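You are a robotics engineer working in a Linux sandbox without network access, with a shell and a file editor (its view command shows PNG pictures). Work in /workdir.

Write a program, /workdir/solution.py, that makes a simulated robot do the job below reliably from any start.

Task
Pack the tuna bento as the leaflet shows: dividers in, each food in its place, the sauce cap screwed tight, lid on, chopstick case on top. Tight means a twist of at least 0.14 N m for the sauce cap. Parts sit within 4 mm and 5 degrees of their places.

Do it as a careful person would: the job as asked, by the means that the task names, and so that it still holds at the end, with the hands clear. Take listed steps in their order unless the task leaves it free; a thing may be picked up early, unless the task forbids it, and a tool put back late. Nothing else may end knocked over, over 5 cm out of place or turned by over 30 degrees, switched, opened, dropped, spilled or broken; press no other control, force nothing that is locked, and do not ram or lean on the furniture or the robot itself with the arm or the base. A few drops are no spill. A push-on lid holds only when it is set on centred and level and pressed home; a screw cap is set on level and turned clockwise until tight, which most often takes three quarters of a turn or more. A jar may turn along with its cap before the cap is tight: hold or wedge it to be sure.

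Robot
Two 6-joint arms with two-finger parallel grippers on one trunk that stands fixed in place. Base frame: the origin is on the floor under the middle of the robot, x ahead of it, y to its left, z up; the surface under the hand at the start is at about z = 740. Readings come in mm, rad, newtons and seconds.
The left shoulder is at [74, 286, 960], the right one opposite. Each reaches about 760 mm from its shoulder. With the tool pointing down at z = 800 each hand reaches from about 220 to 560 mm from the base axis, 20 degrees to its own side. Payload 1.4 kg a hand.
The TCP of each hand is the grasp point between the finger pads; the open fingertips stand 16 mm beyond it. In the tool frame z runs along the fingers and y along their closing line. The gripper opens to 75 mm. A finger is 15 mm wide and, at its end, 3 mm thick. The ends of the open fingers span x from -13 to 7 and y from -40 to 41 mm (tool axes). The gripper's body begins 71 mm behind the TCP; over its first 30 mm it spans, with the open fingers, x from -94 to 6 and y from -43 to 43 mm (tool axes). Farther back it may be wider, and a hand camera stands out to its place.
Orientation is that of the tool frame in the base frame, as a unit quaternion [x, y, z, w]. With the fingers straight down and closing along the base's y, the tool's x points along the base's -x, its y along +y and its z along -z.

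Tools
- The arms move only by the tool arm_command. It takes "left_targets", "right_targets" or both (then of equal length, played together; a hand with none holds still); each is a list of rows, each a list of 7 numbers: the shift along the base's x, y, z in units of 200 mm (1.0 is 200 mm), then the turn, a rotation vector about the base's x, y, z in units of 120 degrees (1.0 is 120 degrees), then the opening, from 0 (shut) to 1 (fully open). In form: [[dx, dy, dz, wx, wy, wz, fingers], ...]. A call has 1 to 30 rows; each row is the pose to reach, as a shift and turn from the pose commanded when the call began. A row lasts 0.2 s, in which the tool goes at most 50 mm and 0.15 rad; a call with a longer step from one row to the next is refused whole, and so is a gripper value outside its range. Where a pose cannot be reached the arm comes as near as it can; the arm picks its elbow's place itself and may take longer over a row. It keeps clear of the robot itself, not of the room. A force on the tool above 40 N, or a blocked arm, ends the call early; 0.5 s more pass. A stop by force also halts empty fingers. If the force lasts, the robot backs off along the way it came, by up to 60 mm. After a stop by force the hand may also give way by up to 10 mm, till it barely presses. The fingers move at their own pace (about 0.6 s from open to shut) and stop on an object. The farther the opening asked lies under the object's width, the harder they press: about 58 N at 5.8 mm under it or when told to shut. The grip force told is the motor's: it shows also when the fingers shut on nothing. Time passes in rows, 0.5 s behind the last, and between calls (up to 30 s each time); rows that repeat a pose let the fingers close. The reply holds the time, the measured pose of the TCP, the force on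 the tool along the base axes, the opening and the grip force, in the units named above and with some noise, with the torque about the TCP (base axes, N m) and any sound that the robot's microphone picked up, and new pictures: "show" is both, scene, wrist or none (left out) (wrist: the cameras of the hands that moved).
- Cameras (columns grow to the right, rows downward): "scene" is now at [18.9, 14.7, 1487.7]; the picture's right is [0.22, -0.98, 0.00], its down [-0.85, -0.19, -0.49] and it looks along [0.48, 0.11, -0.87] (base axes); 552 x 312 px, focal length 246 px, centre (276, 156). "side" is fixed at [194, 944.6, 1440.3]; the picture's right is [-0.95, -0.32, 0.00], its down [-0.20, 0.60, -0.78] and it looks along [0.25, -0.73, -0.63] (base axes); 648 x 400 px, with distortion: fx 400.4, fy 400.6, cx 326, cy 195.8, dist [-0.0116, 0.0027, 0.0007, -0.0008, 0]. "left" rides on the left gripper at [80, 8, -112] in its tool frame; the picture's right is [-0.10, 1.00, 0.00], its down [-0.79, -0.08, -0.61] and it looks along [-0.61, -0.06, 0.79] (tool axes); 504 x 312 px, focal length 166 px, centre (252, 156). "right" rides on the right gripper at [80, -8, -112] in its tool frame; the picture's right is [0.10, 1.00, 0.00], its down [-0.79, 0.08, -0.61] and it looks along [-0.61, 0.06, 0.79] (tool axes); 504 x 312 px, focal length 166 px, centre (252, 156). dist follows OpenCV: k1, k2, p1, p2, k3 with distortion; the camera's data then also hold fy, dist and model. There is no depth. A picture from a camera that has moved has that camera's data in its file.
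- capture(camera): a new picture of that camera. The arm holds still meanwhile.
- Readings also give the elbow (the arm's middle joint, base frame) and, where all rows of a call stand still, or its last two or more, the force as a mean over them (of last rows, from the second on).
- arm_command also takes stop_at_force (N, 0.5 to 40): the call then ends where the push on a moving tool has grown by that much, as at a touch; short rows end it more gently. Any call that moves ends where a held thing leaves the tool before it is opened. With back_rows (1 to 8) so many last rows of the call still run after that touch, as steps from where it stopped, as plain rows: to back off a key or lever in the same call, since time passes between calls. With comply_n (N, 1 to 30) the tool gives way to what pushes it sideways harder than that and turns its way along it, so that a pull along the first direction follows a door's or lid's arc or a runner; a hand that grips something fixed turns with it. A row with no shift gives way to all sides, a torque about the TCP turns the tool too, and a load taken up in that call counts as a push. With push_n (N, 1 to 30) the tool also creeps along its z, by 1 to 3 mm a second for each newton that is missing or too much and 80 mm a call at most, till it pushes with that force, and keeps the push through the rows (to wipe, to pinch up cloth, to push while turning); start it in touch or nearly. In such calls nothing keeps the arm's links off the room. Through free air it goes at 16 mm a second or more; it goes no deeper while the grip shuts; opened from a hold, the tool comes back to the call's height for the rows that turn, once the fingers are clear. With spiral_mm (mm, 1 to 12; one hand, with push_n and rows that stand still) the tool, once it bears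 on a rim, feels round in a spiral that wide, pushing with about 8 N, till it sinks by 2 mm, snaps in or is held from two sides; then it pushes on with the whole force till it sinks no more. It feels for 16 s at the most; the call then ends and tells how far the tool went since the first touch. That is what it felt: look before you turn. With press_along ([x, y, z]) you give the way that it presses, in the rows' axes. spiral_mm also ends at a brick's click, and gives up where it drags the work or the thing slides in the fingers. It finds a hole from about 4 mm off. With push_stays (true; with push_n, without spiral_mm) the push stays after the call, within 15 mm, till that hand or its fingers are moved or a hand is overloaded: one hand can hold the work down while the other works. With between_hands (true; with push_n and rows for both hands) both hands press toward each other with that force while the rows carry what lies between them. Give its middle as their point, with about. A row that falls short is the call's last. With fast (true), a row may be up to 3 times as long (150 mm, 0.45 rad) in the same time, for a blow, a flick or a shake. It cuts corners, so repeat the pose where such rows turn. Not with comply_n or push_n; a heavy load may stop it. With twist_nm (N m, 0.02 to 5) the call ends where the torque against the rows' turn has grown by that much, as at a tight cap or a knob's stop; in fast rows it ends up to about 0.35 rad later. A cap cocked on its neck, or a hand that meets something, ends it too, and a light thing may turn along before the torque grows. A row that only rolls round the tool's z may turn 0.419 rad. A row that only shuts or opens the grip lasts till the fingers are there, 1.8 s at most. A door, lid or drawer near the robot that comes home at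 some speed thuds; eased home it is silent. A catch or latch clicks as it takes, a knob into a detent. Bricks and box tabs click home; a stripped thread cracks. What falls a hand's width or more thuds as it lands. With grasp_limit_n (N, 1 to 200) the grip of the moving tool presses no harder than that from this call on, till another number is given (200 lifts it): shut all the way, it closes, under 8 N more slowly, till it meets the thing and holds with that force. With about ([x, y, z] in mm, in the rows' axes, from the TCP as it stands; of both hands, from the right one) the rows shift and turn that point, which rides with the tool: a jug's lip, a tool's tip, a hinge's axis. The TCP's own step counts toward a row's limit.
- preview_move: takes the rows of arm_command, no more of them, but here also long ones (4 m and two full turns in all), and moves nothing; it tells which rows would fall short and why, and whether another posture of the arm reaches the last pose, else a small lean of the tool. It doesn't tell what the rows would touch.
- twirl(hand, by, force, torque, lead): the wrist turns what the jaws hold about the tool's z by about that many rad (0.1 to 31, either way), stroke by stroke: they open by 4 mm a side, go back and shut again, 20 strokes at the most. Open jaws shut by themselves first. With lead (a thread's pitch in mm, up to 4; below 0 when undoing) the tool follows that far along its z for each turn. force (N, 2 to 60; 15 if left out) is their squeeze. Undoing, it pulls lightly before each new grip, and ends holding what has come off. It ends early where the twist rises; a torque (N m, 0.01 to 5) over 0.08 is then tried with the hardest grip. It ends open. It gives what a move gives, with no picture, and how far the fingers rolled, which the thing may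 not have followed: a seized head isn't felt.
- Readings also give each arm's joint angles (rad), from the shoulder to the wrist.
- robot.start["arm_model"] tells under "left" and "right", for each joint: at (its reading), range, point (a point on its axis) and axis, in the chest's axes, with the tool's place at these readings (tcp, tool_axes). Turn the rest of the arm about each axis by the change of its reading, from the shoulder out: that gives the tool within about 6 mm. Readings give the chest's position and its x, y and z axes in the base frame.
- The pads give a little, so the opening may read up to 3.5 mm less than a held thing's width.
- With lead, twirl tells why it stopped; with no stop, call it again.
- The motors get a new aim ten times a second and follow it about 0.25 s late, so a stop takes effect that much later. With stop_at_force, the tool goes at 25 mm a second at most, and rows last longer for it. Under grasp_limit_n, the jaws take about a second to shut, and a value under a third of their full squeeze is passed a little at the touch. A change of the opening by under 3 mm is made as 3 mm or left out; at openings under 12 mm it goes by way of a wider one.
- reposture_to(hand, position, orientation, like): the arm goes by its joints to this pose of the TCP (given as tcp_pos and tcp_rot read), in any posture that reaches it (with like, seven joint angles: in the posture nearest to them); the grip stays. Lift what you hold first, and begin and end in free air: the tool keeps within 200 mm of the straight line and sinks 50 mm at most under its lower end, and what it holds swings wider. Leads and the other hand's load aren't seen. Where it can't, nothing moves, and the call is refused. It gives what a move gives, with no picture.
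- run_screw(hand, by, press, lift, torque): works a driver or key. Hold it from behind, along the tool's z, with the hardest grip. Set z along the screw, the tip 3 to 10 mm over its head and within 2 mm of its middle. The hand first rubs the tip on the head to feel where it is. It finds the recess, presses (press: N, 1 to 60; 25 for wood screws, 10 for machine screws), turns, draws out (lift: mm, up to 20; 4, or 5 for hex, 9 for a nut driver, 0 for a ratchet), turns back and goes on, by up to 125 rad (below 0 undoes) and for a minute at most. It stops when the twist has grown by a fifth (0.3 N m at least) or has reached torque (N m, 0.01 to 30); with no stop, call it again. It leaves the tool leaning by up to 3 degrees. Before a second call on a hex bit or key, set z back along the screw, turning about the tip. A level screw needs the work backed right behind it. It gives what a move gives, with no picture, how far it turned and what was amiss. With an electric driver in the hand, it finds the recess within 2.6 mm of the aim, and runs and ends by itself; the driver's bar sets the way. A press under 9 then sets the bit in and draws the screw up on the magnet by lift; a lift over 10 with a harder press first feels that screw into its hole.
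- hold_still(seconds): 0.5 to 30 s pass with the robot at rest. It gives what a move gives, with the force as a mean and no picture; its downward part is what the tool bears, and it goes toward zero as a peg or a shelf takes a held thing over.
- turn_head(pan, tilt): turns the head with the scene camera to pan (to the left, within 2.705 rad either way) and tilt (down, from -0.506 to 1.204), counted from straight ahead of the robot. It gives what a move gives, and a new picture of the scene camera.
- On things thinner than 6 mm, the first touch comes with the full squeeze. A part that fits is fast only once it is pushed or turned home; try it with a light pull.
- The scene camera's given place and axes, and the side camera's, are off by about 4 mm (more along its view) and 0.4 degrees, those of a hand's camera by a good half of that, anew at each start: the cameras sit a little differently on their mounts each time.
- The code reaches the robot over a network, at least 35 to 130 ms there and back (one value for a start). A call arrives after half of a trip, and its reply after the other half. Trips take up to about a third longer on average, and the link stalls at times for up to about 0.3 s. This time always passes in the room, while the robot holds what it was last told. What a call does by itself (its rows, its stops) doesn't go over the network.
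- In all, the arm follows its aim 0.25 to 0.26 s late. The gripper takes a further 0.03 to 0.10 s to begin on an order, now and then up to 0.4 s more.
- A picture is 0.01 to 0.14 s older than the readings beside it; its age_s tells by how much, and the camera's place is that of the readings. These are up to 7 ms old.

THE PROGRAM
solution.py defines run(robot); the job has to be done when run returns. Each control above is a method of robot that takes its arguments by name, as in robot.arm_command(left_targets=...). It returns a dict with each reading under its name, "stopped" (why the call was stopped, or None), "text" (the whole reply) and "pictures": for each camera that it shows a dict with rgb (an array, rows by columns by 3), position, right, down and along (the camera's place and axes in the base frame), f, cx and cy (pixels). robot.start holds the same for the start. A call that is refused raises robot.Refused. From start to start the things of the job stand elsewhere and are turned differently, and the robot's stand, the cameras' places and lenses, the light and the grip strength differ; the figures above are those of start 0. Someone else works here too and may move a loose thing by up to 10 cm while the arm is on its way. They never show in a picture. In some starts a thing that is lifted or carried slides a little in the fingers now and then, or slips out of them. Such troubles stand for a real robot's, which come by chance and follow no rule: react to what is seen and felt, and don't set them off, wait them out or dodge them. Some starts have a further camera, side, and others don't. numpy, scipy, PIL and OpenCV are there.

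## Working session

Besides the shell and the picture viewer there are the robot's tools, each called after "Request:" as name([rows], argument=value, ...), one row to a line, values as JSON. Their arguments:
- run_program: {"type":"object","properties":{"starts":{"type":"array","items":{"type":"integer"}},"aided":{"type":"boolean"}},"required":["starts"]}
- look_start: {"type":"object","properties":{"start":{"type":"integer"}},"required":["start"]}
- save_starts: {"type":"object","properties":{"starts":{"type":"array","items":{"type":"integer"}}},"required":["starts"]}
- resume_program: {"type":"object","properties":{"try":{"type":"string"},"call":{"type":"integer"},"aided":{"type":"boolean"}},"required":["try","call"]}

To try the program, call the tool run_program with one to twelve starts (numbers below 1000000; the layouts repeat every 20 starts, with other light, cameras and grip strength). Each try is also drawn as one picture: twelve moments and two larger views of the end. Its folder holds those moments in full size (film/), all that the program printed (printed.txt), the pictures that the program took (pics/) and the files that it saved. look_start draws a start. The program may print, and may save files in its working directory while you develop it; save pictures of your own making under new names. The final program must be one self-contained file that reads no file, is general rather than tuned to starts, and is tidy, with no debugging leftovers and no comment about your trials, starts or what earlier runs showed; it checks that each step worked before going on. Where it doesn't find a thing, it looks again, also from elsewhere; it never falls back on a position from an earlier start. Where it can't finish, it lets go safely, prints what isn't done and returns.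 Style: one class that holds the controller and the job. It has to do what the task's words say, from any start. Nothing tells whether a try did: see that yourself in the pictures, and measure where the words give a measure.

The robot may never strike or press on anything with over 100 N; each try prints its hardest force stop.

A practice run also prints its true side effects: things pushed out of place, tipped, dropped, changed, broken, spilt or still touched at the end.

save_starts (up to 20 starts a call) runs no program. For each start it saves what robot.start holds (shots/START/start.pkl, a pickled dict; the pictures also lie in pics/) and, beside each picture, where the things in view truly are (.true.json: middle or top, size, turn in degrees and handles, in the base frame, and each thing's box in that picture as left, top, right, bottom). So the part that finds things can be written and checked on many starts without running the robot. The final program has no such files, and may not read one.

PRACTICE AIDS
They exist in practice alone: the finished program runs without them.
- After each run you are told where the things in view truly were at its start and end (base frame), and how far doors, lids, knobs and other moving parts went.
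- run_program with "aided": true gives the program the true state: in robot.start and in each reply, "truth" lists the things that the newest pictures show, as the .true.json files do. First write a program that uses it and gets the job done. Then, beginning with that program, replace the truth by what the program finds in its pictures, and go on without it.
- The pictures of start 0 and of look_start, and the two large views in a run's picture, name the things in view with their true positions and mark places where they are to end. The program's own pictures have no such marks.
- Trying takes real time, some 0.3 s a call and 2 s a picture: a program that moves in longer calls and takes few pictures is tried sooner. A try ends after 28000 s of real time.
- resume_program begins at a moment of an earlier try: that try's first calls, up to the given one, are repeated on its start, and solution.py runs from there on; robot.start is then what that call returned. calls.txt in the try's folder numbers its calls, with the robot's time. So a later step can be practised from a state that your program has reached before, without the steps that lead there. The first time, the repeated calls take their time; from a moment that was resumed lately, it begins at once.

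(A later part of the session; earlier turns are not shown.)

Request:
run_program(starts=[420,421,423,425,442,446,448,449,464,470,472,475], aided=true)

```text
start 420: the program ran to its end; ended at 605 s after 319 calls; force stops 0; side effects: bento cross1 is still touched; picture: runs/049_start420/film.png
truly, at the start (base frame, mm): bento box middle [547.0, 22.0, 775.0], turned -180.0 degrees; long divider middle [393.0, 70.0, 767.0], turned -90.0 degrees; bento lid middle [427.0, 489.0, 761.0], turned -2.0 degrees; short divider middle [355.0, 70.0, 767.0], turned -90.0 degrees; short divider middle [317.0, 70.0, 767.0], turned -90.0 degrees; rice ball middle [645.0, -111.0, 754.0], turned 19.0 degrees; omelette slice middle [560.0, -255.0, 761.0], turned -90.0 degrees; cucumber roll middle [280.0, -327.0, 758.0], turned -169.0 degrees; rice ball middle [650.0, -187.0, 755.0], turned 32.0 degrees; omelette slice middle [502.0, -339.0, 761.0], turned 98.0 degrees; cucumber roll middle [364.0, -145.0, 762.0], turned 75.0 degrees; seared tuna slice middle [410.0, -252.0, 758.0], turned -47.0 degrees; seared tuna slice middle [480.0, -215.0, 758.0], turned -90.0 degrees; seared tuna slice middle [560.0, -315.0, 758.0], turned -20.0 degrees; bean cup middle [575.0, -388.0, 757.0], turned -12.0 degrees; ginger cup middle [327.0, -72.0, 763.0], turned -1.0 degrees
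truly, at the end (base frame, mm): bento box middle [507.0, 260.0, 777.0], turned -91.0 degrees; long divider middle [507.0, 259.0, 777.0], turned -91.0 degrees; bento lid middle [427.0, 489.0, 761.0], turned -2.0 degrees; short divider middle [354.0, 70.0, 767.0], turned -90.0 degrees; short divider middle [506.0, 221.0, 794.0], turned -1.0 degrees; rice ball middle [645.0, -111.0, 754.0], turned 19.0 degrees; omelette slice middle [560.0, -255.0, 761.0], turned -90.0 degrees; cucumber roll middle [279.0, -327.0, 758.0], turned -167.0 degrees; rice ball middle [650.0, -187.0, 755.0], turned 32.0 degrees; omelette slice middle [502.0, -339.0, 761.0], turned 98.0 degrees; cucumber roll middle [364.0, -145.0, 762.0], turned 75.0 degrees; seared tuna slice middle [410.0, -252.0, 758.0], turned -47.0 degrees; seared tuna slice middle [480.0, -215.0, 758.0], turned -90.0 degrees; seared tuna slice middle [560.0, -315.0, 758.0], turned -20.0 degrees; bean cup middle [575.0, -388.0, 757.0], turned -13.0 degrees; ginger cup middle [327.0, -72.0, 763.0], turned -1.0 degrees
[319] t=605 done box KeyError: 'too many setbacks' real 850 cpu 58

start 421: the program ran to its end; ended at 387 s after 157 calls; force stops 0; side effects: none; picture: runs/049_start421/film.png
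truly, at the start (base frame, mm): bento box middle [482.0, 255.0, 777.0], turned 80.0 degrees; long divider middle [343.0, 170.0, 767.0], turned -90.0 degrees; bento lid middle [364.0, 567.0, 761.0], turned -178.0 degrees; short divider middle [305.0, 170.0, 767.0], turned -90.0 degrees; short divider middle [267.0, 170.0, 767.0], turned -90.0 degrees; rice ball middle [608.0, -26.0, 754.0], turned 62.0 degrees; omelette slice middle [510.0, -155.0, 761.0], turned -90.0 degrees; cucumber roll middle [329.0, -116.0, 762.0], turned -41.0 degrees; rice ball middle [589.0, -168.0, 754.0], turned 172.0 degrees; omelette slice middle [396.0, -182.0, 761.0], turned -70.0 degrees; cucumber roll middle [460.0, -284.0, 757.0], turned 36.0 degrees; seared tuna slice middle [306.0, -287.0, 753.0], turned 54.0 degrees; seared tuna slice middle [430.0, -115.0, 758.0], turned -90.0 degrees; seared tuna slice middle [456.0, -175.0, 758.0], turned -3.0 degrees; bean cup middle [322.0, -199.0, 763.0], turned -81.0 degrees; ginger cup middle [280.0, -23.0, 763.0], turned -59.0 degrees
truly, at the end (base frame, mm): bento box middle [456.0, 304.0, 777.0], turned 90.0 degrees; long divider middle [330.0, 146.0, 759.0], turned -90.0 degrees; bento lid middle [364.0, 567.0, 761.0], turned -178.0 degrees; short divider middle [305.0, 170.0, 767.0], turned -90.0 degrees; short divider middle [267.0, 170.0, 767.0], turned -90.0 degrees; rice ball middle [608.0, -26.0, 754.0], turned 62.0 degrees; omelette slice middle [510.0, -155.0, 761.0], turned -90.0 degrees; cucumber roll middle [329.0, -116.0, 762.0], turned -41.0 degrees; rice ball middle [589.0, -168.0, 754.0], turned 172.0 degrees; omelette slice middle [396.0, -182.0, 761.0], turned -70.0 degrees; cucumber roll middle [460.0, -284.0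, 757.0], turned 36.0 degrees; seared tuna slice middle [306.0, -287.0, 753.0], turned 54.0 degrees; seared tuna slice middle [430.0, -115.0, 758.0], turned -90.0 degrees; seared tuna slice middle [456.0, -175.0, 758.0], turned -3.0 degrees; bean cup middle [322.0, -199.0, 763.0], turned -81.0 degrees; ginger cup middle [280.0, -23.0, 763.0], turned -59.0 degrees
[157] t=387 done box KeyError: 'too many setbacks' real 447 cpu 86

start 423: the program ran to its end; ended at 518 s after 233 calls; force stops 0; side effects: none; picture: runs/049_start423/film.png
truly, at the start (base frame, mm): bento box middle [562.0, 216.0, 777.0], turned -90.0 degrees; long divider middle [435.0, 217.0, 767.0], turned -90.0 degrees; bento lid middle [524.0, 598.0, 761.0], turned 168.0 degrees; short divider middle [397.0, 218.0, 767.0], turned -90.0 degrees; short divider middle [359.0, 218.0, 767.0], turned -90.0 degrees; rice ball middle [689.0, -12.0, 755.0], turned -10.0 degrees; omelette slice middle [615.0, -102.0, 761.0], turned -64.0 degrees; cucumber roll middle [338.0, -105.0, 762.0], turned -167.0 degrees; rice ball middle [636.0, -213.0, 764.0], turned 129.0 degrees; omelette slice middle [560.0, -201.0, 761.0], turned 59.0 degrees; cucumber roll middle [447.0, -34.0, 762.0], turned 105.0 degrees; seared tuna slice middle [399.0, -112.0, 758.0], turned -176.0 degrees; seared tuna slice middle [519.0, -68.0, 758.0], turned -90.0 degrees; seared tuna slice middle [504.0, -127.0, 758.0], turned 145.0 degrees; bean cup middle [360.0, 77.0, 763.0], turned -26.0 degrees; ginger cup middle [390.0, -193.0, 763.0], turned 129.0 degrees
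truly, at the end (base frame, mm): bento box middle [476.0, 498.0, 777.0], turned -61.0 degrees; long divider middle [448.0, 226.0, 760.0], turned -90.0 degrees; bento lid middle [410.0, 809.0, 751.0], turned -90.0 degrees; short divider middle [397.0, 218.0, 767.0], turned -90.0 degrees; short divider middle [359.0, 218.0, 767.0], turned -90.0 degrees; rice ball middle [689.0, -12.0, 755.0], turned -10.0 degrees; omelette slice middle [615.0, -102.0, 761.0], turned -64.0 degrees; cucumber roll middle [338.0, -105.0, 762.0], turned -167.0 degrees; rice ball middle [636.0, -213.0, 764.0], turned 129.0 degrees; omelette slice middle [560.0, -201.0, 761.0], turned 59.0 degrees; cucumber roll middle [447.0, -34.0, 762.0], turned 105.0 degrees; seared tuna slice middle [399.0, -112.0, 758.0], turned -176.0 degrees; seared tuna slice middle [519.0, -68.0, 758.0], turned -90.0 degrees; seared tuna slice middle [504.0, -127.0, 758.0], turned 145.0 degrees; bean cup middle [360.0, 77.0, 763.0], turned -26.0 degrees; ginger cup middle [390.0, -193.0, 763.0], turned 129.0 degrees
[233] t=517 done box KeyError: 'too many setbacks' real 552 cpu 92

start 425: the program ran to its end; ended at 508 s after 278 calls; force stops 0; side effects: none; picture: runs/049_start425/film.png
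truly, at the start (base frame, mm): bento box middle [636.0, 55.0, 775.0], turned -81.0 degrees; long divider middle [443.0, 70.0, 767.0], turned -90.0 degrees; bento lid middle [483.0, 439.0, 761.0], turned 9.0 degrees; short divider middle [405.0, 70.0, 767.0], turned -90.0 degrees; short divider middle [367.0, 70.0, 767.0], turned -90.0 degrees; rice ball middle [610.0, -161.0, 764.0], turned 117.0 degrees; omelette slice middle [637.0, -243.0, 761.0], turned -17.0 degrees; cucumber roll middle [367.0, -297.0, 762.0], turned 114.0 degrees; rice ball middle [687.0, -306.0, 760.0], turned 68.0 degrees; omelette slice middle [610.0, -315.0, 761.0], turned -90.0 degrees; cucumber roll middle [645.0, -381.0, 758.0], turned 115.0 degrees; seared tuna slice middle [373.0, -55.0, 758.0], turned -73.0 degrees; seared tuna slice middle [530.0, -215.0, 758.0], turned -90.0 degrees; seared tuna slice middle [531.0, -306.0, 758.0], turned -148.0 degrees; bean cup middle [487.0, -108.0, 763.0], turned -155.0 degrees; ginger cup middle [437.0, -385.0, 758.0], turned 140.0 degrees
truly, at the end (base frame, mm): bento box middle [491.0, 353.0, 777.0], turned -91.0 degrees; long divider middle [491.0, 353.0, 777.0], turned -91.0 degrees; bento lid middle [427.0, 648.0, 751.0], turned 90.0 degrees; short divider middle [492.0, 393.0, 777.0], turned 0.0 degrees; short divider middle [491.0, 313.0, 777.0], turned -1.0 degrees; rice ball middle [610.0, -161.0, 764.0], turned 117.0 degrees; omelette slice middle [637.0, -243.0, 761.0], turned -17.0 degrees; cucumber roll middle [367.0, -297.0, 762.0], turned 114.0 degrees; rice ball middle [688.0, -306.0, 760.0], turned 68.0 degrees; omelette slice middle [610.0, -315.0, 761.0], turned -90.0 degrees; cucumber roll middle [645.0, -381.0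, 758.0], turned 115.0 degrees; seared tuna slice middle [373.0, -55.0, 758.0], turned -73.0 degrees; seared tuna slice middle [530.0, -215.0, 758.0], turned -90.0 degrees; seared tuna slice middle [531.0, -306.0, 758.0], turned -148.0 degrees; bean cup middle [487.0, -108.0, 763.0], turned -155.0 degrees; ginger cup middle [437.0, -386.0, 758.0], turned 139.0 degrees
[278] t=508 done dividers  real 647 cpu 77

start 442: the program ran to its end; ended at 467 s after 238 calls; force stops 0; side effects: none; picture: runs/049_start442/film.png
truly, at the start (base frame, mm): bento box middle [511.0, 63.0, 775.0], turned 166.0 degrees; long divider middle [343.0, 20.0, 767.0], turned -90.0 degrees; bento lid middle [440.0, 440.0, 761.0], turned 128.0 degrees; short divider middle [305.0, 20.0, 767.0], turned -90.0 degrees; short divider middle [267.0, 20.0, 767.0], turned -90.0 degrees; rice ball middle [586.0, -246.0, 754.0], turned -179.0 degrees; omelette slice middle [506.0, -267.0, 761.0], turned -69.0 degrees; cucumber roll middle [288.0, -438.0, 756.0], turned 46.0 degrees; rice ball middle [502.0, -103.0, 764.0], turned -106.0 degrees; omelette slice middle [540.0, -323.0, 761.0], turned -22.0 degrees; cucumber roll middle [419.0, -438.0, 756.0], turned -163.0 degrees; seared tuna slice middle [252.0, -195.0, 758.0], turned 42.0 degrees; seared tuna slice middle [388.0, -266.0, 758.0], turned 99.0 degrees; seared tuna slice middle [415.0, -386.0, 758.0], turned 88.0 degrees; bean cup middle [275.0, -375.0, 763.0], turned -39.0 degrees; ginger cup middle [352.0, -336.0, 763.0], turned -116.0 degrees
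truly, at the end (base frame, mm): bento box middle [459.0, 304.0, 777.0], turned -90.0 degrees; long divider middle [459.0, 305.0, 777.0], turned 90.0 degrees; bento lid middle [392.0, 590.0, 751.0], turned 165.0 degrees; short divider middle [305.0, 20.0, 767.0], turned -90.0 degrees; short divider middle [280.0, 52.0, 759.0], turned -90.0 degrees; rice ball middle [586.0, -246.0, 754.0], turned -179.0 degrees; omelette slice middle [506.0, -267.0, 761.0], turned -69.0 degrees; cucumber roll middle [288.0, -438.0, 756.0], turned 46.0 degrees; rice ball middle [502.0, -103.0, 764.0], turned -106.0 degrees; omelette slice middle [540.0, -323.0, 761.0], turned -22.0 degrees; cucumber roll middle [419.0, -438.0, 756.0], turned -163.0 degrees; seared tuna slice middle [252.0, -195.0, 758.0], turned 42.0 degrees; seared tuna slice middle [388.0, -266.0, 758.0], turned 99.0 degrees; seared tuna slice middle [415.0, -386.0, 758.0], turned 88.0 degrees; bean cup middle [275.0, -375.0, 763.0], turned -39.0 degrees; sauce pot middle [226.0, -104.0, 760.0], turned 172.0 degrees
[238] t=467 done box KeyError: 'too many setbacks' real 520 cpu 64

start 446: the program ran to its end; ended at 782 s after 431 calls; force stops 0; side effects: none; picture: runs/049_start446/film.png
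truly, at the start (base frame, mm): bento box middle [565.0, 139.0, 777.0], turned -91.0 degrees; long divider middle [438.0, 140.0, 767.0], turned -91.0 degrees; bento lid middle [603.0, 519.0, 761.0], turned 32.0 degrees; short divider middle [400.0, 140.0, 767.0], turned -91.0 degrees; short divider middle [362.0, 141.0, 767.0], turned -91.0 degrees; rice ball middle [677.0, -285.0, 760.0], turned -68.0 degrees; omelette slice middle [497.0, -279.0, 761.0], turned -54.0 degrees; cucumber roll middle [488.0, -115.0, 762.0], turned -118.0 degrees; rice ball middle [694.0, 53.0, 754.0], turned 68.0 degrees; omelette slice middle [603.0, -273.0, 761.0], turned 148.0 degrees; cucumber roll middle [309.0, -259.0, 755.0], turned 85.0 degrees; seared tuna slice middle [501.0, -53.0, 758.0], turned -125.0 degrees; seared tuna slice middle [614.0, -195.0, 758.0], turned 66.0 degrees; seared tuna slice middle [546.0, -171.0, 758.0], turned -4.0 degrees; bean cup middle [358.0, -192.0, 763.0], turned -67.0 degrees; ginger cup middle [400.0, -262.0, 763.0], turned -169.0 degrees
truly, at the end (base frame, mm): bento box middle [466.0, 422.0, 777.0], turned -77.0 degrees; long divider middle [466.0, 422.0, 777.0], turned -77.0 degrees; bento lid middle [415.0, 723.0, 751.0], turned 90.0 degrees; short divider middle [457.0, 461.0, 777.0], turned 14.0 degrees; short divider middle [476.0, 383.0, 777.0], turned -167.0 degrees; rice ball middle [679.0, -285.0, 760.0], turned -69.0 degrees; omelette slice middle [497.0, -278.0, 761.0], turned -54.0 degrees; cucumber roll middle [488.0, -115.0, 762.0], turned -118.0 degrees; rice ball middle [694.0, 53.0, 754.0], turned 68.0 degrees; omelette slice middle [603.0, -273.0, 761.0], turned 148.0 degrees; cucumber roll middle [309.0, -259.0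, 755.0], turned 85.0 degrees; seared tuna slice middle [501.0, -53.0, 758.0], turned -125.0 degrees; seared tuna slice middle [614.0, -195.0, 758.0], turned 66.0 degrees; seared tuna slice middle [546.0, -171.0, 758.0], turned -4.0 degrees; bean cup middle [358.0, -192.0, 763.0], turned -67.0 degrees; ginger cup middle [400.0, -262.0, 763.0], turned -169.0 degrees
[431] t=782 done dividers  real 1063 cpu 63

start 448: the program ran to its end; ended at 709 s after 363 calls; force stops 0; side effects: none; picture: runs/049_start448/film.png
truly, at the start (base frame, mm): bento box middle [614.0, 114.0, 775.0], turned -171.0 degrees; long divider middle [443.0, 120.0, 767.0], turned -90.0 degrees; bento lid middle [503.0, 538.0, 761.0], turned 150.0 degrees; short divider middle [405.0, 120.0, 767.0], turned -90.0 degrees; short divider middle [367.0, 120.0, 767.0], turned -90.0 degrees; rice ball middle [701.0, -94.0, 754.0], turned 81.0 degrees; omelette slice middle [610.0, -205.0, 761.0], turned -90.0 degrees; cucumber roll middle [356.0, -77.0, 762.0], turned -100.0 degrees; rice ball middle [704.0, -297.0, 754.0], turned 11.0 degrees; omelette slice middle [579.0, -286.0, 761.0], turned 30.0 degrees; cucumber roll middle [380.0, -11.0, 762.0], turned -110.0 degrees; seared tuna slice middle [444.0, -332.0, 754.0], turned 123.0 degrees; seared tuna slice middle [550.0, -157.0, 758.0], turned 51.0 degrees; seared tuna slice middle [526.0, -294.0, 758.0], turned 21.0 degrees; bean cup middle [532.0, -59.0, 763.0], turned -96.0 degrees; ginger cup middle [321.0, 9.0, 757.0], turned -8.0 degrees
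truly, at the end (base frame, mm): bento box middle [482.0, 401.0, 777.0], turned -76.0 degrees; long divider middle [482.0, 401.0, 777.0], turned -76.0 degrees; bento lid middle [418.0, 699.0, 751.0], turned -90.0 degrees; short divider middle [405.0, 120.0, 767.0], turned -90.0 degrees; short divider middle [365.0, 94.0, 767.0], turned -90.0 degrees; rice ball middle [701.0, -94.0, 754.0], turned 81.0 degrees; omelette slice middle [610.0, -205.0, 761.0], turned -90.0 degrees; cucumber roll middle [356.0, -77.0, 762.0], turned -100.0 degrees; rice ball middle [704.0, -297.0, 754.0], turned 11.0 degrees; omelette slice middle [579.0, -286.0, 761.0], turned 30.0 degrees; cucumber roll middle [380.0, -11.0, 762.0], turned -110.0 degrees; seared tuna slice middle [444.0, -333.0, 754.0], turned 120.0 degrees; seared tuna slice middle [550.0, -157.0, 758.0], turned 51.0 degrees; seared tuna slice middle [526.0, -294.0, 758.0], turned 21.0 degrees; bean cup middle [532.0, -59.0, 763.0], turned -96.0 degrees; ginger cup middle [323.0, 9.0, 753.0], turned -9.0 degrees
[363] t=710 done box KeyError: 'too many setbacks' real 1043 cpu 66

start 449: the program ran to its end; ended at 589 s after 344 calls; force stops 0; side effects: none; picture: runs/049_start449/film.png
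truly, at the start (base frame, mm): bento box middle [594.0, 48.0, 777.0], turned 93.0 degrees; long divider middle [443.0, 20.0, 767.0], turned -90.0 degrees; bento lid middle [535.0, 408.0, 761.0], turned 70.0 degrees; short divider middle [405.0, 20.0, 767.0], turned -90.0 degrees; short divider middle [367.0, 20.0, 767.0], turned -90.0 degrees; rice ball middle [703.0, -304.0, 754.0], turned 133.0 degrees; omelette slice middle [610.0, -305.0, 761.0], turned -90.0 degrees; cucumber roll middle [367.0, -351.0, 762.0], turned -24.0 degrees; rice ball middle [558.0, -446.0, 755.0], turned -78.0 degrees; omelette slice middle [610.0, -365.0, 761.0], turned -90.0 degrees; cucumber roll middle [363.0, -148.0, 762.0], turned -31.0 degrees; seared tuna slice middle [439.0, -235.0, 758.0], turned 55.0 degrees; seared tuna slice middle [595.0, -262.0, 758.0], turned -70.0 degrees; seared tuna slice middle [531.0, -348.0, 758.0], turned -28.0 degrees; bean cup middle [657.0, -435.0, 758.0], turned 76.0 degrees; ginger cup middle [364.0, -214.0, 763.0], turned 103.0 degrees
truly, at the end (base frame, mm): bento box middle [481.0, 303.0, 777.0], turned 90.0 degrees; long divider middle [481.0, 303.0, 777.0], turned -89.0 degrees; bento lid middle [413.0, 603.0, 751.0], turned 90.0 degrees; short divider middle [481.0, 344.0, 777.0], turned 0.0 degrees; short divider middle [482.0, 263.0, 777.0], turned -180.0 degrees; rice ball middle [703.0, -304.0, 754.0], turned 133.0 degrees; omelette slice middle [610.0, -305.0, 761.0], turned -90.0 degrees; cucumber roll middle [367.0, -351.0, 762.0], turned -24.0 degrees; rice ball middle [558.0, -446.0, 755.0], turned -78.0 degrees; omelette slice middle [610.0, -365.0, 761.0], turned -90.0 degrees; cucumber roll middle [363.0, -148.0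, 762.0], turned -31.0 degrees; seared tuna slice middle [439.0, -235.0, 758.0], turned 55.0 degrees; seared tuna slice middle [595.0, -262.0, 758.0], turned -70.0 degrees; seared tuna slice middle [531.0, -348.0, 758.0], turned -28.0 degrees; bean cup middle [657.0, -435.0, 758.0], turned 75.0 degrees; ginger cup middle [364.0, -214.0, 763.0], turned 103.0 degrees
[344] t=589 done dividers  real 713 cpu 64

start 464: the program ran to its end; ended at 526 s after 273 calls; force stops 0; side effects: none; picture: runs/049_start464/film.png
truly, at the start (base frame, mm): bento box middle [470.0, 20.0, 777.0], turned -90.0 degrees; long divider middle [343.0, 20.0, 767.0], turned -90.0 degrees; bento lid middle [344.0, 408.0, 761.0], turned 9.0 degrees; short divider middle [305.0, 20.0, 767.0], turned -90.0 degrees; short divider middle [267.0, 20.0, 767.0], turned -90.0 degrees; rice ball middle [601.0, -179.0, 754.0], turned 128.0 degrees; omelette slice middle [410.0, -382.0, 761.0], turned -42.0 degrees; cucumber roll middle [224.0, -105.0, 757.0], turned -155.0 degrees; rice ball middle [589.0, -266.0, 760.0], turned 82.0 degrees; omelette slice middle [541.0, -374.0, 761.0], turned 114.0 degrees; cucumber roll middle [271.0, -264.0, 762.0], turned 25.0 degrees; seared tuna slice middle [292.0, -363.0, 758.0], turned 40.0 degrees; seared tuna slice middle [430.0, -265.0, 758.0], turned -90.0 degrees; seared tuna slice middle [514.0, -289.0, 758.0], turned 47.0 degrees; bean cup middle [258.0, -167.0, 763.0], turned 153.0 degrees; ginger cup middle [340.0, -152.0, 763.0], turned 27.0 degrees
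truly, at the end (base frame, mm): bento box middle [457.0, 276.0, 777.0], turned -90.0 degrees; long divider middle [457.0, 276.0, 777.0], turned -90.0 degrees; bento lid middle [389.0, 589.0, 751.0], turned 0.0 degrees; short divider middle [330.0, 18.0, 759.0], turned -90.0 degrees; short divider middle [458.0, 235.0, 777.0], turned 0.0 degrees; rice ball middle [601.0, -179.0, 754.0], turned 128.0 degrees; omelette slice middle [410.0, -382.0, 761.0], turned -42.0 degrees; cucumber roll middle [224.0, -105.0, 757.0], turned -156.0 degrees; rice ball middle [589.0, -266.0, 760.0], turned 82.0 degrees; omelette slice middle [541.0, -374.0, 761.0], turned 114.0 degrees; cucumber roll middle [271.0, -264.0, 762.0], turned 25.0 degrees; seared tuna slice middle [292.0, -363.0, 758.0], turned 40.0 degrees; seared tuna slice middle [430.0, -265.0, 758.0], turned -90.0 degrees; seared tuna slice middle [514.0, -289.0, 758.0], turned 47.0 degrees; bean cup middle [258.0, -167.0, 763.0], turned 153.0 degrees; ginger cup middle [340.0, -152.0, 763.0], turned 27.0 degrees
[273] t=526 done box KeyError: 'too many setbacks' real 585 cpu 70

start 470: the program ran to its end; ended at 845 s after 439 calls; force stops 0; side effects: none; picture: runs/049_start470/film.png
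truly, at the start (base frame, mm): bento box middle [625.0, 52.0, 777.0], turned -91.0 degrees; long divider middle [498.0, 53.0, 767.0], turned -91.0 degrees; bento lid middle [534.0, 442.0, 761.0], turned 82.0 degrees; short divider middle [460.0, 53.0, 767.0], turned -91.0 degrees; short divider middle [422.0, 54.0, 767.0], turned -91.0 degrees; rice ball middle [643.0, -121.0, 764.0], turned 156.0 degrees; omelette slice middle [560.0, -352.0, 761.0], turned 30.0 degrees; cucumber roll middle [383.0, -68.0, 758.0], turned -99.0 degrees; rice ball middle [738.0, -346.0, 754.0], turned 3.0 degrees; omelette slice middle [625.0, -345.0, 761.0], turned 129.0 degrees; cucumber roll middle [480.0, -173.0, 762.0], turned -135.0 degrees; seared tuna slice middle [579.0, -129.0, 758.0], turned -114.0 degrees; seared tuna slice middle [553.0, -285.0, 758.0], turned 39.0 degrees; seared tuna slice middle [653.0, -281.0, 758.0], turned 8.0 degrees; bean cup middle [443.0, -258.0, 763.0], turned -95.0 degrees; ginger cup middle [392.0, -255.0, 763.0], turned 175.0 degrees
truly, at the end (base frame, mm): bento box middle [503.0, 352.0, 777.0], turned -90.0 degrees; long divider middle [504.0, 352.0, 777.0], turned 90.0 degrees; bento lid middle [484.0, 637.0, 751.0], turned 89.0 degrees; short divider middle [504.0, 392.0, 777.0], turned 0.0 degrees; short divider middle [504.0, 312.0, 777.0], turned 0.0 degrees; rice ball middle [643.0, -121.0, 764.0], turned 156.0 degrees; omelette slice middle [560.0, -352.0, 761.0], turned 30.0 degrees; cucumber roll middle [383.0, -68.0, 758.0], turned -99.0 degrees; rice ball middle [738.0, -346.0, 754.0], turned 3.0 degrees; omelette slice middle [625.0, -345.0, 761.0], turned 129.0 degrees; cucumber roll middle [480.0, -173.0, 762.0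], turned -135.0 degrees; seared tuna slice middle [579.0, -129.0, 758.0], turned -114.0 degrees; seared tuna slice middle [553.0, -285.0, 758.0], turned 39.0 degrees; seared tuna slice middle [653.0, -281.0, 758.0], turned 8.0 degrees; bean cup middle [443.0, -258.0, 763.0], turned -95.0 degrees; ginger cup middle [392.0, -255.0, 763.0], turned 175.0 degrees
[439] t=845 done dividers  real 934 cpu 109

start 472: the program ran to its end; ended at 906 s after 510 calls; force stops 0; side effects: bento cross0 is still touched; picture: runs/049_start472/film.png
truly, at the start (base frame, mm): bento box middle [570.0, 120.0, 777.0], turned -90.0 degrees; long divider middle [443.0, 120.0, 767.0], turned -90.0 degrees; bento lid middle [555.0, 468.0, 761.0], turned 12.0 degrees; short divider middle [405.0, 120.0, 767.0], turned -90.0 degrees; short divider middle [367.0, 120.0, 767.0], turned -90.0 degrees; rice ball middle [685.0, -145.0, 760.0], turned -133.0 degrees; omelette slice middle [597.0, -209.0, 761.0], turned 122.0 degrees; cucumber roll middle [325.0, 71.0, 757.0], turned 162.0 degrees; rice ball middle [686.0, -312.0, 754.0], turned -4.0 degrees; omelette slice middle [653.0, -246.0, 761.0], turned -180.0 degrees; cucumber roll middle [450.0, -139.0, 762.0], turned -90.0 degrees; seared tuna slice middle [356.0, -44.0, 758.0], turned -120.0 degrees; seared tuna slice middle [500.0, -194.0, 758.0], turned 51.0 degrees; seared tuna slice middle [507.0, -300.0, 758.0], turned 5.0 degrees; bean cup middle [452.0, -302.0, 763.0], turned -126.0 degrees; ginger cup middle [520.0, -86.0, 763.0], turned -64.0 degrees
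truly, at the end (base frame, mm): bento box middle [475.0, 404.0, 777.0], turned -78.0 degrees; long divider middle [474.0, 403.0, 777.0], turned -78.0 degrees; bento lid middle [414.0, 701.0, 751.0], turned 90.0 degrees; short divider middle [467.0, 443.0, 799.0], turned -167.0 degrees; short divider middle [483.0, 364.0, 777.0], turned 12.0 degrees; rice ball middle [687.0, -145.0, 760.0], turned -135.0 degrees; omelette slice middle [597.0, -209.0, 761.0], turned 122.0 degrees; cucumber roll middle [324.0, 71.0, 756.0], turned 164.0 degrees; rice ball middle [686.0, -312.0, 754.0], turned -4.0 degrees; omelette slice middle [653.0, -246.0, 761.0], turned -180.0 degrees; cucumber roll middle [450.0, -139.0, 762.0], turned -90.0 degrees; seared tuna slice middle [356.0, -44.0, 758.0], turned -120.0 degrees; seared tuna slice middle [500.0, -194.0, 758.0], turned 51.0 degrees; seared tuna slice middle [507.0, -300.0, 758.0], turned 5.0 degrees; bean cup middle [452.0, -302.0, 763.0], turned -126.0 degrees; ginger cup middle [520.0, -86.0, 763.0], turned -64.0 degrees
[510] t=906 done box KeyError: 'too many setbacks' real 1361 cpu 68

start 475: the program ran to its end; ended at 667 s after 345 calls; force stops 0; side effects: none; picture: runs/049_start475/film.png
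truly, at the start (base frame, mm): bento box middle [570.0, 170.0, 777.0], turned -90.0 degrees; long divider middle [443.0, 170.0, 767.0], turned -90.0 degrees; bento lid middle [532.0, 579.0, 761.0], turned -32.0 degrees; short divider middle [405.0, 170.0, 767.0], turned -90.0 degrees; short divider middle [367.0, 170.0, 767.0], turned -90.0 degrees; rice ball middle [710.0, 12.0, 754.0], turned -135.0 degrees; omelette slice middle [593.0, -149.0, 761.0], turned -170.0 degrees; cucumber roll middle [649.0, -283.0, 757.0], turned -47.0 degrees; rice ball middle [648.0, -96.0, 764.0], turned -79.0 degrees; omelette slice middle [646.0, -177.0, 761.0], turned -81.0 degrees; cucumber roll middle [370.0, -213.0, 762.0], turned -108.0 degrees; seared tuna slice middle [452.0, -145.0, 758.0], turned 156.0 degrees; seared tuna slice middle [530.0, -115.0, 758.0], turned -90.0 degrees; seared tuna slice middle [555.0, -233.0, 758.0], turned -143.0 degrees; bean cup middle [368.0, -38.0, 763.0], turned -59.0 degrees; ginger cup middle [495.0, -288.0, 757.0], turned 17.0 degrees
truly, at the end (base frame, mm): bento box middle [472.0, 453.0, 777.0], turned -74.0 degrees; long divider middle [472.0, 453.0, 777.0], turned -74.0 degrees; bento lid middle [416.0, 753.0, 751.0], turned 91.0 degrees; short divider middle [461.0, 492.0, 777.0], turned -164.0 degrees; short divider middle [483.0, 414.0, 777.0], turned 16.0 degrees; rice ball middle [710.0, 12.0, 754.0], turned -135.0 degrees; omelette slice middle [593.0, -149.0, 761.0], turned -170.0 degrees; cucumber roll middle [649.0, -283.0, 757.0], turned -47.0 degrees; rice ball middle [648.0, -96.0, 764.0], turned -79.0 degrees; omelette slice middle [646.0, -177.0, 761.0], turned -81.0 degrees; cucumber roll middle [370.0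, -213.0, 762.0], turned -108.0 degrees; seared tuna slice middle [452.0, -145.0, 758.0], turned 156.0 degrees; seared tuna slice middle [530.0, -115.0, 758.0], turned -90.0 degrees; seared tuna slice middle [555.0, -233.0, 758.0], turned -143.0 degrees; bean cup middle [368.0, -38.0, 763.0], turned -59.0 degrees; ginger cup middle [495.0, -288.0, 757.0], turned 17.0 degrees
[345] t=666 done dividers  real 786 cpu 84
```

```bash
cd /workdir && for s in 420 421 423 425 442 446 448 449 464 470 472 475; do echo "--- $s"; sed -n '/DROP/,$p' runs/049_start$s/log.txt | grep -vE "^ |^Trace|^During|^$|grasp miss|setback|state saved|height|release" | cut -c1-175 | head -24; done
```

```text
--- 420
[134] t=286 DROP long divider [27.2 35.6 24.5]
[136] t=289 TRUE [([401.0, 103.0, 770.0], -90.0, 145)]
placing the long divider: the long divider slipped out of the fingers
[140] t=297  see case  FAILED -0.18 0.87
[142] t=301  see long divider  FAILED 0.92 0.25
[142] t=301  see long divider  FAILED 0.77 0.18
[142] t=301  see long divider  FAILED 0.98 0.28
[142] t=301  see long divider  FAILED 0.48 0.89
[142] t=301  see long divider  FAILED 0.74 0.80
[142] t=301  look for long divider [415.1 100.7 767. ] 30 from 136 0.45 tilt 90
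[142] t=301 FALLEN long divider None [409.3  85.  752.2] [-0.  0. -1.] [-1.  0.  0.] [510.3 252.8 777.5]
[142] t=301 PICK long divider left [409.3  85.  752.2] tilt 90 tool tilt 16 askew 0 open 54/34 cost 1.9/6.9 -> [471.3   0.1 752.5] yaw 134 tilt 90
placing the long divider: the fingers did not close on the long divider as they should
[156] t=330  see short divider  FAILED -0.32 0.40
[158] t=333  see short divider  FAILED 0.71 0.94
[160] t=336  see short divider  FAILED 0.33 0.77
[160] t=336  see long divider  FAILED 0.84 0.91
[160] t=336  see long divider  FAILED -0.55 0.45
[160] t=336  see long divider  FAILED -0.49 0.24
[160] t=336  see long divider  FAILED -0.52 0.13
[160] t=336  look for long divider [409.3  85.  752.2] 30 from 154 0.59 tilt 3
[160] t=336 PICK long divider left [398.4  98.6 772.3] tilt 3 tool tilt 3 askew 0 open 13/5 cost 0.7/0.7 -> [509.7 253.8 776.9] yaw 88 tilt 0
[198] t=378 PICK short divider left [317.3  64.3 767. ] tilt 0 tool tilt 16 askew 0 open 25/5 cost 0.3/0.5 -> [508.8 213.4 776.9] yaw 178 tilt 0
placing the short divider: the short divider does not go in
--- 421
[123] t=287 DROP long divider [  6.4 -23.7  -7.8]
[125] t=290 TRUE [([330.0, 146.0, 759.0], -90.0, 119)]
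placing the long divider: the long divider slipped out of the fingers
[131] t=301  see long divider  FAILED 0.87 0.15
[131] t=301  see long divider  FAILED 0.92 0.00
[131] t=301  look for long divider [341.  150.9 767. ] 30 from 125 0.55 tilt 120
[131] t=301 FALLEN long divider None [325.2 150.2 760.4] [ 0.5  0.  -0.9] [-0.9 -0.  -0.5] [448.4 314.1 777.3]
placing the long divider: the long divider cannot be moved
[138] t=324  see long divider  FAILED 0.93 0.17
[138] t=324  see long divider  FAILED 0.86 0.25
[138] t=324  see long divider  FAILED 0.82 0.10
[138] t=324  look for long divider [325.2 150.2 760.4] 30 from 132 0.57 tilt 120
[138] t=324 FALLEN long divider None [326.  150.8 759.3] [ 0.5  0.  -0.9] [-0.9 -0.  -0.5] [448.9 313.2 777.2]
placing the long divider: the long divider cannot be moved
[144] t=344  see long divider  FAILED 0.90 0.21
[144] t=344  see long divider  FAILED 0.85 0.23
[144] t=344  see long divider  FAILED 0.88 0.30
[144] t=344  see long divider  FAILED 0.84 0.88
[144] t=344  look for long divider [326.  150.8 759.3] 30 from 138 0.55 tilt 119
[144] t=344 FALLEN long divider None [325.4 151.2 760.7] [ 0.5  0.  -0.9] [-0.9 -0.  -0.5] [448.9 313.6 776.9]
placing the long divider: the long divider cannot be moved
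[151] t=372  see long divider  FAILED 0.88 0.16
[151] t=372  see long divider  FAILED 0.88 0.15
[151] t=372  see long divider  FAILED 0.93 0.14
--- 423
[198] t=426 DROP long divider [21.   3.8 23.4]
[200] t=429 TRUE [([448.0, 226.0, 760.0], -90.0, 62)]
placing the long divider: the long divider slipped out of the fingers
[206] t=441  see long divider  FAILED 0.75 0.82
[206] t=441  look for long divider [433.3 231.5 767. ] 30 from 200 0.60 tilt 59
[206] t=441 FALLEN long divider None [432.  234.9 759.4] [-0.5 -0.  -0.9] [-0.9 -0.   0.5] [455.7 507.9 777.4]
placing the long divider: the long divider cannot be moved
[213] t=459  see long divider  FAILED 0.63 0.57
[213] t=459  see long divider  FAILED 0.64 0.80
[213] t=459  look for long divider [432.  234.9 759.4] 30 from 207 0.61 tilt 61
[213] t=459 FALLEN long divider None [432.6 234.7 759.9] [-0.5 -0.  -0.9] [-0.9 -0.   0.5] [455.4 508.5 777.2]
placing the long divider: the long divider cannot be moved
[220] t=484  look for long divider [432.6 234.7 759.9] 30 from 214 0.55 tilt 60
[220] t=484 FALLEN long divider None [432.7 235.  759.2] [-0.5 -0.  -0.9] [-0.9 -0.   0.5] [456.6 508.1 777.1]
placing the long divider: the long divider cannot be moved
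[226] t=500  see long divider  FAILED 0.69 0.43
[226] t=500  see long divider  FAILED 0.66 0.88
[226] t=500  see long divider  FAILED 0.65 0.85
[226] t=500  look for long divider [432.7 235.  759.2] 30 from 220 0.52 tilt 61
[226] t=500 FALLEN long divider None [433.8 234.6 758.6] [-0.5 -0.  -0.9] [-0.9 -0.   0.5] [457.3 507.6 777. ]
placing the long divider: the long divider cannot be moved
[231] t=514  see case  FAILED 0.60 0.85
[233] t=517  see long divider  FAILED 0.69 0.78
[233] t=517  see long divider  FAILED 0.57 0.83
--- 425
[157] t=357 DROP long divider [  3.1 -25.8 -15.6]
[159] t=360 TRUE [([443.0, 71.0, 767.0], -90.0, 0)]
placing the long divider: the long divider slipped out of the fingers
[161] t=364  see short divider  FAILED 0.04 0.45
[165] t=370  look for long divider [445.8  74.5 767. ] 30 from 159 0.53 tilt 2
[165] t=370 PICK long divider left [449.1  75.3 767.7] tilt 2 tool tilt 2 askew 0 open 25/5 cost 0.0/0.0 -> [491.5 359.  776.8] yaw 90 tilt 0
[211] t=424 PICK short divider left [372.   74.3 766.3] tilt 0 tool tilt 16 askew 0 open 25/5 cost 0.3/0.5 -> [493.2 317.9 776.9] yaw 180 tilt 0
[241] t=462 PICK short divider left [409.8  74.2 766.8] tilt 0 tool tilt 16 askew 0 open 25/5 cost 0.3/0.5 -> [494.  398.  777.1] yaw 179 tilt 0
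--- 442
[193] t=373 DROP short divider [ 15.   23.4 -15.6]
[195] t=376 TRUE [([305.0, 20.0, 767.0], -90.0, 0), ([275.0, 44.0, 761.0], -89.0, 90)]
placing the short divider: the short divider slipped out of the fingers
[201] t=386  see short divider  FAILED 0.80 0.21
[201] t=386  see short divider  FAILED 0.90 0.12
[201] t=386  see short divider  FAILED 0.82 0.27
[201] t=386  see short divider  FAILED 0.95 0.98
[201] t=386  see short divider  FAILED 0.92 0.99
[201] t=386  see short divider  FAILED 0.90 0.99
[201] t=386  look for short divider [275.5  45.  767. ] 30 from 195 0.59 tilt 90
[201] t=386 FALLEN short divider None [272.4  42.3 761.8] [-0. -0. -1.] [-1.  0.  0.] [460.7 298.7 777.2]
[201] t=386 PICK short divider right [272.4  42.3 761.8] tilt 90 tool tilt 8 askew 0 open 54/34 cost 0.2/0.2 -> [272.4  42.3 761.8] yaw 90 tilt 90
[214] t=409.5 arm_command {'stopped': 'stopped in row 7 (right hand): the held thing left the tool; the commanded pose is now the measured one'}
placing the short divider: the short divider slipped out of the fingers
[224] t=430  see short divider  FAILED 0.24 0.04
[224] t=430  see short divider  FAILED 0.59 0.25
[224] t=430  look for short divider [270.1  41.9 767. ] 30 from 216 0.55 tilt 61
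[224] t=430 FALLEN short divider None [279.1  49.1 758.8] [-0.5  0.  -0.9] [-0.9  0.   0.5] [462.1 297.6 777.1]
placing the short divider: the short divider cannot be moved
[231] t=446  see short divider  FAILED 0.78 0.30
[231] t=446  see short divider  FAILED 0.88 0.27
[231] t=446  see short divider  FAILED 0.93 0.08
[231] t=446  see short divider  FAILED 0.87 0.86
[231] t=446  see short divider  FAILED 0.66 0.80
--- 446
[217] t=420 DROP short divider [25.5 18.8 -3.1]
[219] t=424 TRUE [([402.0, 140.0, 767.0], -91.0, 10), ([368.0, 165.0, 761.0], -104.0, 90)]
placing the short divider: the short divider slipped out of the fingers
[225] t=438  see short divider  FAILED 0.85 0.04
[225] t=438  see short divider  FAILED 0.76 0.07
[225] t=438  see short divider  FAILED 0.96 0.96
[225] t=438  see short divider  FAILED 0.93 0.98
[225] t=438  see short divider  FAILED 0.97 0.99
[225] t=438  see short divider  FAILED 0.94 0.98
[225] t=438  look for short divider [391.2 154.1 767. ] 30 from 219 0.39 tilt 90
[225] t=438 FALLEN short divider None [367.4 154.5 764.9] [-0. -0. -1.] [-1.   0.3  0. ] [485.5 410.9 777.3]
[225] t=438 PICK short divider right [367.4 154.5 764.9] tilt 90 tool tilt 45 askew 0 open 42/34 cost 1.5/2.1 -> [367.4 154.5 764.9] yaw 74 tilt 90
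[246] t=483 PICK short divider left [270.7  90.8 898.1] tilt 20 tool tilt 20 askew 0 open 25/5 cost 0.0/0.0
[284] t=532 PICK short divider left [404.6 129.7 766.6] tilt 0 tool tilt 16 askew 0 open 25/5 cost 0.3/0.5 -> [477.1 449.8 777. ] yaw -168 tilt 0
[292] t=546  see short divider  FAILED 0.19 0.53
[297] t=550  see short divider  FAILED 0.02 0.46
[297] t=550  see short divider  FAILED 0.09 0.51
[300] t=554  see short divider left FAILED 0.10 0.75
placing the short divider: the short divider does not go in
placing the short divider: the short divider does not go in
--- 448
[361] t=706 DROP short divider [  1.1 -31.1  -0.4]
[363] t=710 TRUE [([405.0, 120.0, 767.0], -90.0, 0), ([365.0, 94.0, 767.0], -90.0, 10)]
placing the short divider: the short divider slipped out of the fingers
RuntimeError: the short divider slipped out of the fingers
--- 449
[191] t=364 DROP short divider [ 31.1 -26.5  24.2]
[193] t=367 TRUE [([405.0, 20.0, 767.0], -90.0, 0), ([375.0, -4.0, 761.0], -89.0, 90)]
placing the short divider: the short divider slipped out of the fingers
[201] t=388  see short divider  FAILED 0.82 0.05
[201] t=388  see short divider  FAILED 0.91 1.00
[201] t=388  see short divider  FAILED 0.79 0.96
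[201] t=388  see short divider  FAILED 0.94 1.00
[201] t=388  look for short divider [402.1  -7.7 767. ] 30 from 193 0.60 tilt 90
[201] t=388 FALLEN short divider None [380.   -5.4 762.2] [ 0.  0. -1.] [-1. -0. -0.] [489.8 301.4 777.2]
[201] t=388 PICK short divider left [380.   -5.4 762.2] tilt 90 tool tilt 6 askew 1 open 54/34 cost 0.4/8.8 -> [ 388.7 -101.4  752.5] yaw 14 tilt 90
[234] t=442 FALLEN short divider None [ 388.1 -102.2  751.6] [-0.  0. -1.] [-0.2  1.   0. ] [489.8 301.4 777.2]
[234] t=442 PICK short divider right [ 388.1 -102.2  751.6] tilt 90 tool tilt 8 askew 0 open 48/34 cost 2.4/4.7 -> [ 388.1 -102.2  751.6] yaw 14 tilt 90
[254] t=485 PICK short divider left [272.   30.9 897.5] tilt 20 tool tilt 20 askew 0 open 25/5 cost 0.0/0.0
[309] t=545 PICK short divider left [410.5  18.1 766.9] tilt 0 tool tilt 16 askew 0 open 25/5 cost 0.3/0.5 -> [490.2 342.1 776.8] yaw 180 tilt 0
--- 464
[240] t=443 DROP short divider [19.3 -2.4 24.8]
[242] t=447 TRUE [([330.0, 18.0, 759.0], -90.0, 61), ([458.0, 235.0, 777.0], 0.0, 0)]
placing the short divider: the short divider slipped out of the fingers
[248] t=458  see short divider  FAILED 0.88 0.12
[248] t=458  see short divider  FAILED 0.86 0.29
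[248] t=458  see short divider  FAILED 0.69 0.81
[248] t=458  look for short divider [329.7  14.6 767. ] 30 from 242 0.54 tilt 60
[248] t=458 FALLEN short divider None [333.1  15.  759.1] [-0.5  0.   0.9] [ 0.9 -0.   0.5] [463.7 271.3 777.1]
placing the short divider: the short divider cannot be moved
[254] t=475  see short divider  FAILED 0.84 0.13
[254] t=475  see short divider  FAILED 0.99 0.10
[254] t=475  see short divider  FAILED 0.90 0.28
[254] t=475  look for short divider [333.1  15.  759.1] 30 from 248 0.53 tilt 61
[254] t=475 FALLEN short divider None [334.4  14.3 759.9] [-0.5  0.   0.9] [ 0.9 -0.   0.5] [463.7 271.6 777.1]
placing the short divider: the short divider cannot be moved
[260] t=491  see short divider  FAILED 0.89 0.27
[260] t=491  see short divider  FAILED 0.79 0.29
[260] t=491  see short divider  FAILED 0.78 0.77
[260] t=491  see short divider  FAILED 0.70 0.78
[260] t=491  look for short divider [334.4  14.3 759.9] 30 from 254 0.61 tilt 60
[260] t=491 FALLEN short divider None [333.6  14.8 759.9] [-0.5 -0.   0.9] [ 0.9 -0.   0.5] [463.6 271.6 777.1]
placing the short divider: the short divider cannot be moved
[267] t=509  see short divider  FAILED 0.90 0.11
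[267] t=509  see short divider  FAILED 0.44 0.28
--- 470
[251] t=466 DROP short divider [ 16.1 -30.8 -11.7]
[253] t=469 TRUE [([488.0, 27.0, 758.0], -92.0, 90), ([504.0, 312.0, 777.0], 0.0, 0)]
placing the short divider: the short divider slipped out of the fingers
[259] t=483  see short divider  FAILED 0.83 0.10
[259] t=483  see short divider  FAILED 0.69 0.16
[259] t=483  see short divider  FAILED 0.81 0.97
[259] t=483  look for short divider [470.2  20.2 767. ] 30 from 253 0.56 tilt 91
[259] t=483 FALLEN short divider None [479.9  22.2 759.7] [0.  0.1 1. ] [ 1.  -0.1 -0. ] [500.4 347.5 777.5]
[259] t=483 PICK short divider left [479.9  22.2 759.7] tilt 91 tool tilt 35 askew 0 open 54/34 cost 0.7/8.6 -> [432.  -52.8 752.5] yaw 149 tilt 90
[268] t=500  see short divider left FAILED 0.77 0.87
[268] t=500  see short divider left FAILED 0.81 0.92
[270] t=505  see short divider left FAILED 0.74 0.89
[270] t=505  see short divider left FAILED 0.84 0.94
[275] t=513 FALLEN short divider None [434.9 -54.7 751.3] [0. 0. 1.] [ 0.6  0.8 -0. ] [500.2 347.6 777.5]
[275] t=513 PICK short divider right [434.9 -54.7 751.3] tilt 90 tool tilt 16 askew 0 open 54/34 cost 2.6/5.1 -> [434.9 -54.7 751.3] yaw 144 tilt 90
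placing the short divider: the fingers did not close on the short divider as they should
[297] t=555  look for short divider [433.5 -54.2 752.5] 30 from 291 0.00 
[303] t=564 table views
[331] t=633  look for short divider [423.  -57.4 766.2] 30 from 325 0.00 
[331] t=633 table views
[360] t=703  see short divider  FAILED 0.75 0.23
[360] t=703  see short divider  FAILED 0.42 0.15
[360] t=703  look for short divider [428.8 -62.  753.4] 30 from 354 0.59 tilt 91
[364] t=711  see roll  FAILED -0.73 0.42
--- 472
[255] t=480 DROP short divider [18.9 -1.2 15.7]
[257] t=483 TRUE [([421.0, 121.0, 761.0], -84.0, 90), ([483.0, 365.0, 777.0], 12.0, 0)]
placing the short divider: the short divider slipped out of the fingers
[263] t=498  see short divider  FAILED 0.61 0.43
[263] t=498  see short divider  FAILED 0.88 0.02
[263] t=498  see short divider  FAILED 0.92 0.27
[263] t=498  look for short divider [421.5 122.4 767. ] 30 from 257 0.56 tilt 89
[263] t=498 FALLEN short divider None [418.9 120.9 762.4] [-0. -0. -1.] [-1.  -0.1  0. ] [474.1 403.5 777.5]
[263] t=498 PICK short divider right [418.9 120.9 762.4] tilt 89 tool tilt 35 askew 0 open 54/34 cost 0.7/0.7 -> [418.9 120.9 762.4] yaw 95 tilt 89
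[279] t=533 PICK short divider left [269.2  29.5 898.6] tilt 20 tool tilt 20 askew 0 open 25/5 cost 0.0/0.0
placing the short divider: the short divider does not go in
placing the short divider: the short divider does not go in
placing the short divider: the short divider does not go in
placing the short divider: the short divider does not go in
placing the short divider: the short divider does not go in
RuntimeError: the short divider does not go in
--- 475
[254] t=508 DROP short divider [  2.   13.7 -15.5]
[256] t=511 TRUE [([393.0, 184.0, 761.0], -88.0, 90), ([483.0, 414.0, 777.0], 16.0, 0)]
placing the short divider: the short divider slipped out of the fingers
[262] t=525  see short divider  FAILED -0.11 0.08
[262] t=525  see short divider  FAILED 0.26 0.13
[262] t=525  see short divider  FAILED 0.95 0.99
[262] t=525  look for short divider [398.1 190.9 767. ] 30 from 256 0.58 tilt 90
[262] t=525 FALLEN short divider None [389.9 188.9 761.3] [-0.  0. -1.] [-1.  -0.1  0. ] [462.6 458.8 777.2]
[262] t=525 PICK short divider right [389.9 188.9 761.3] tilt 90 tool tilt 45 askew 0 open 54/34 cost 1.2/1.6 -> [389.9 188.9 761.3] yaw 93 tilt 90
placing the short divider: the fingers did not close on the short divider as they should
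[286] t=575  see short divider  FAILED -0.50 0.01
[286] t=575  see short divider  FAILED 0.96 1.00
[286] t=575  see short divider  FAILED 0.95 0.96
[286] t=575  look for short divider [389.  188.8 761.5] 30 from 279 0.57 tilt 89
[286] t=575 FALLEN short divider None [388.2 188.4 762. ] [-0.  0. -1.] [-1.   0.1  0. ] [463.3 459.3 777.2]
[286] t=575 PICK short divider right [388.2 188.4 762. ] tilt 89 tool tilt 35 askew 0 open 54/34 cost 1.5/2.4 -> [388.2 188.4 762. ] yaw 83 tilt 89
[299] t=609 PICK short divider left [270.5  60.  898.4] tilt 20 tool tilt 20 askew 0 open 25/5 cost 0.0/0.0
```

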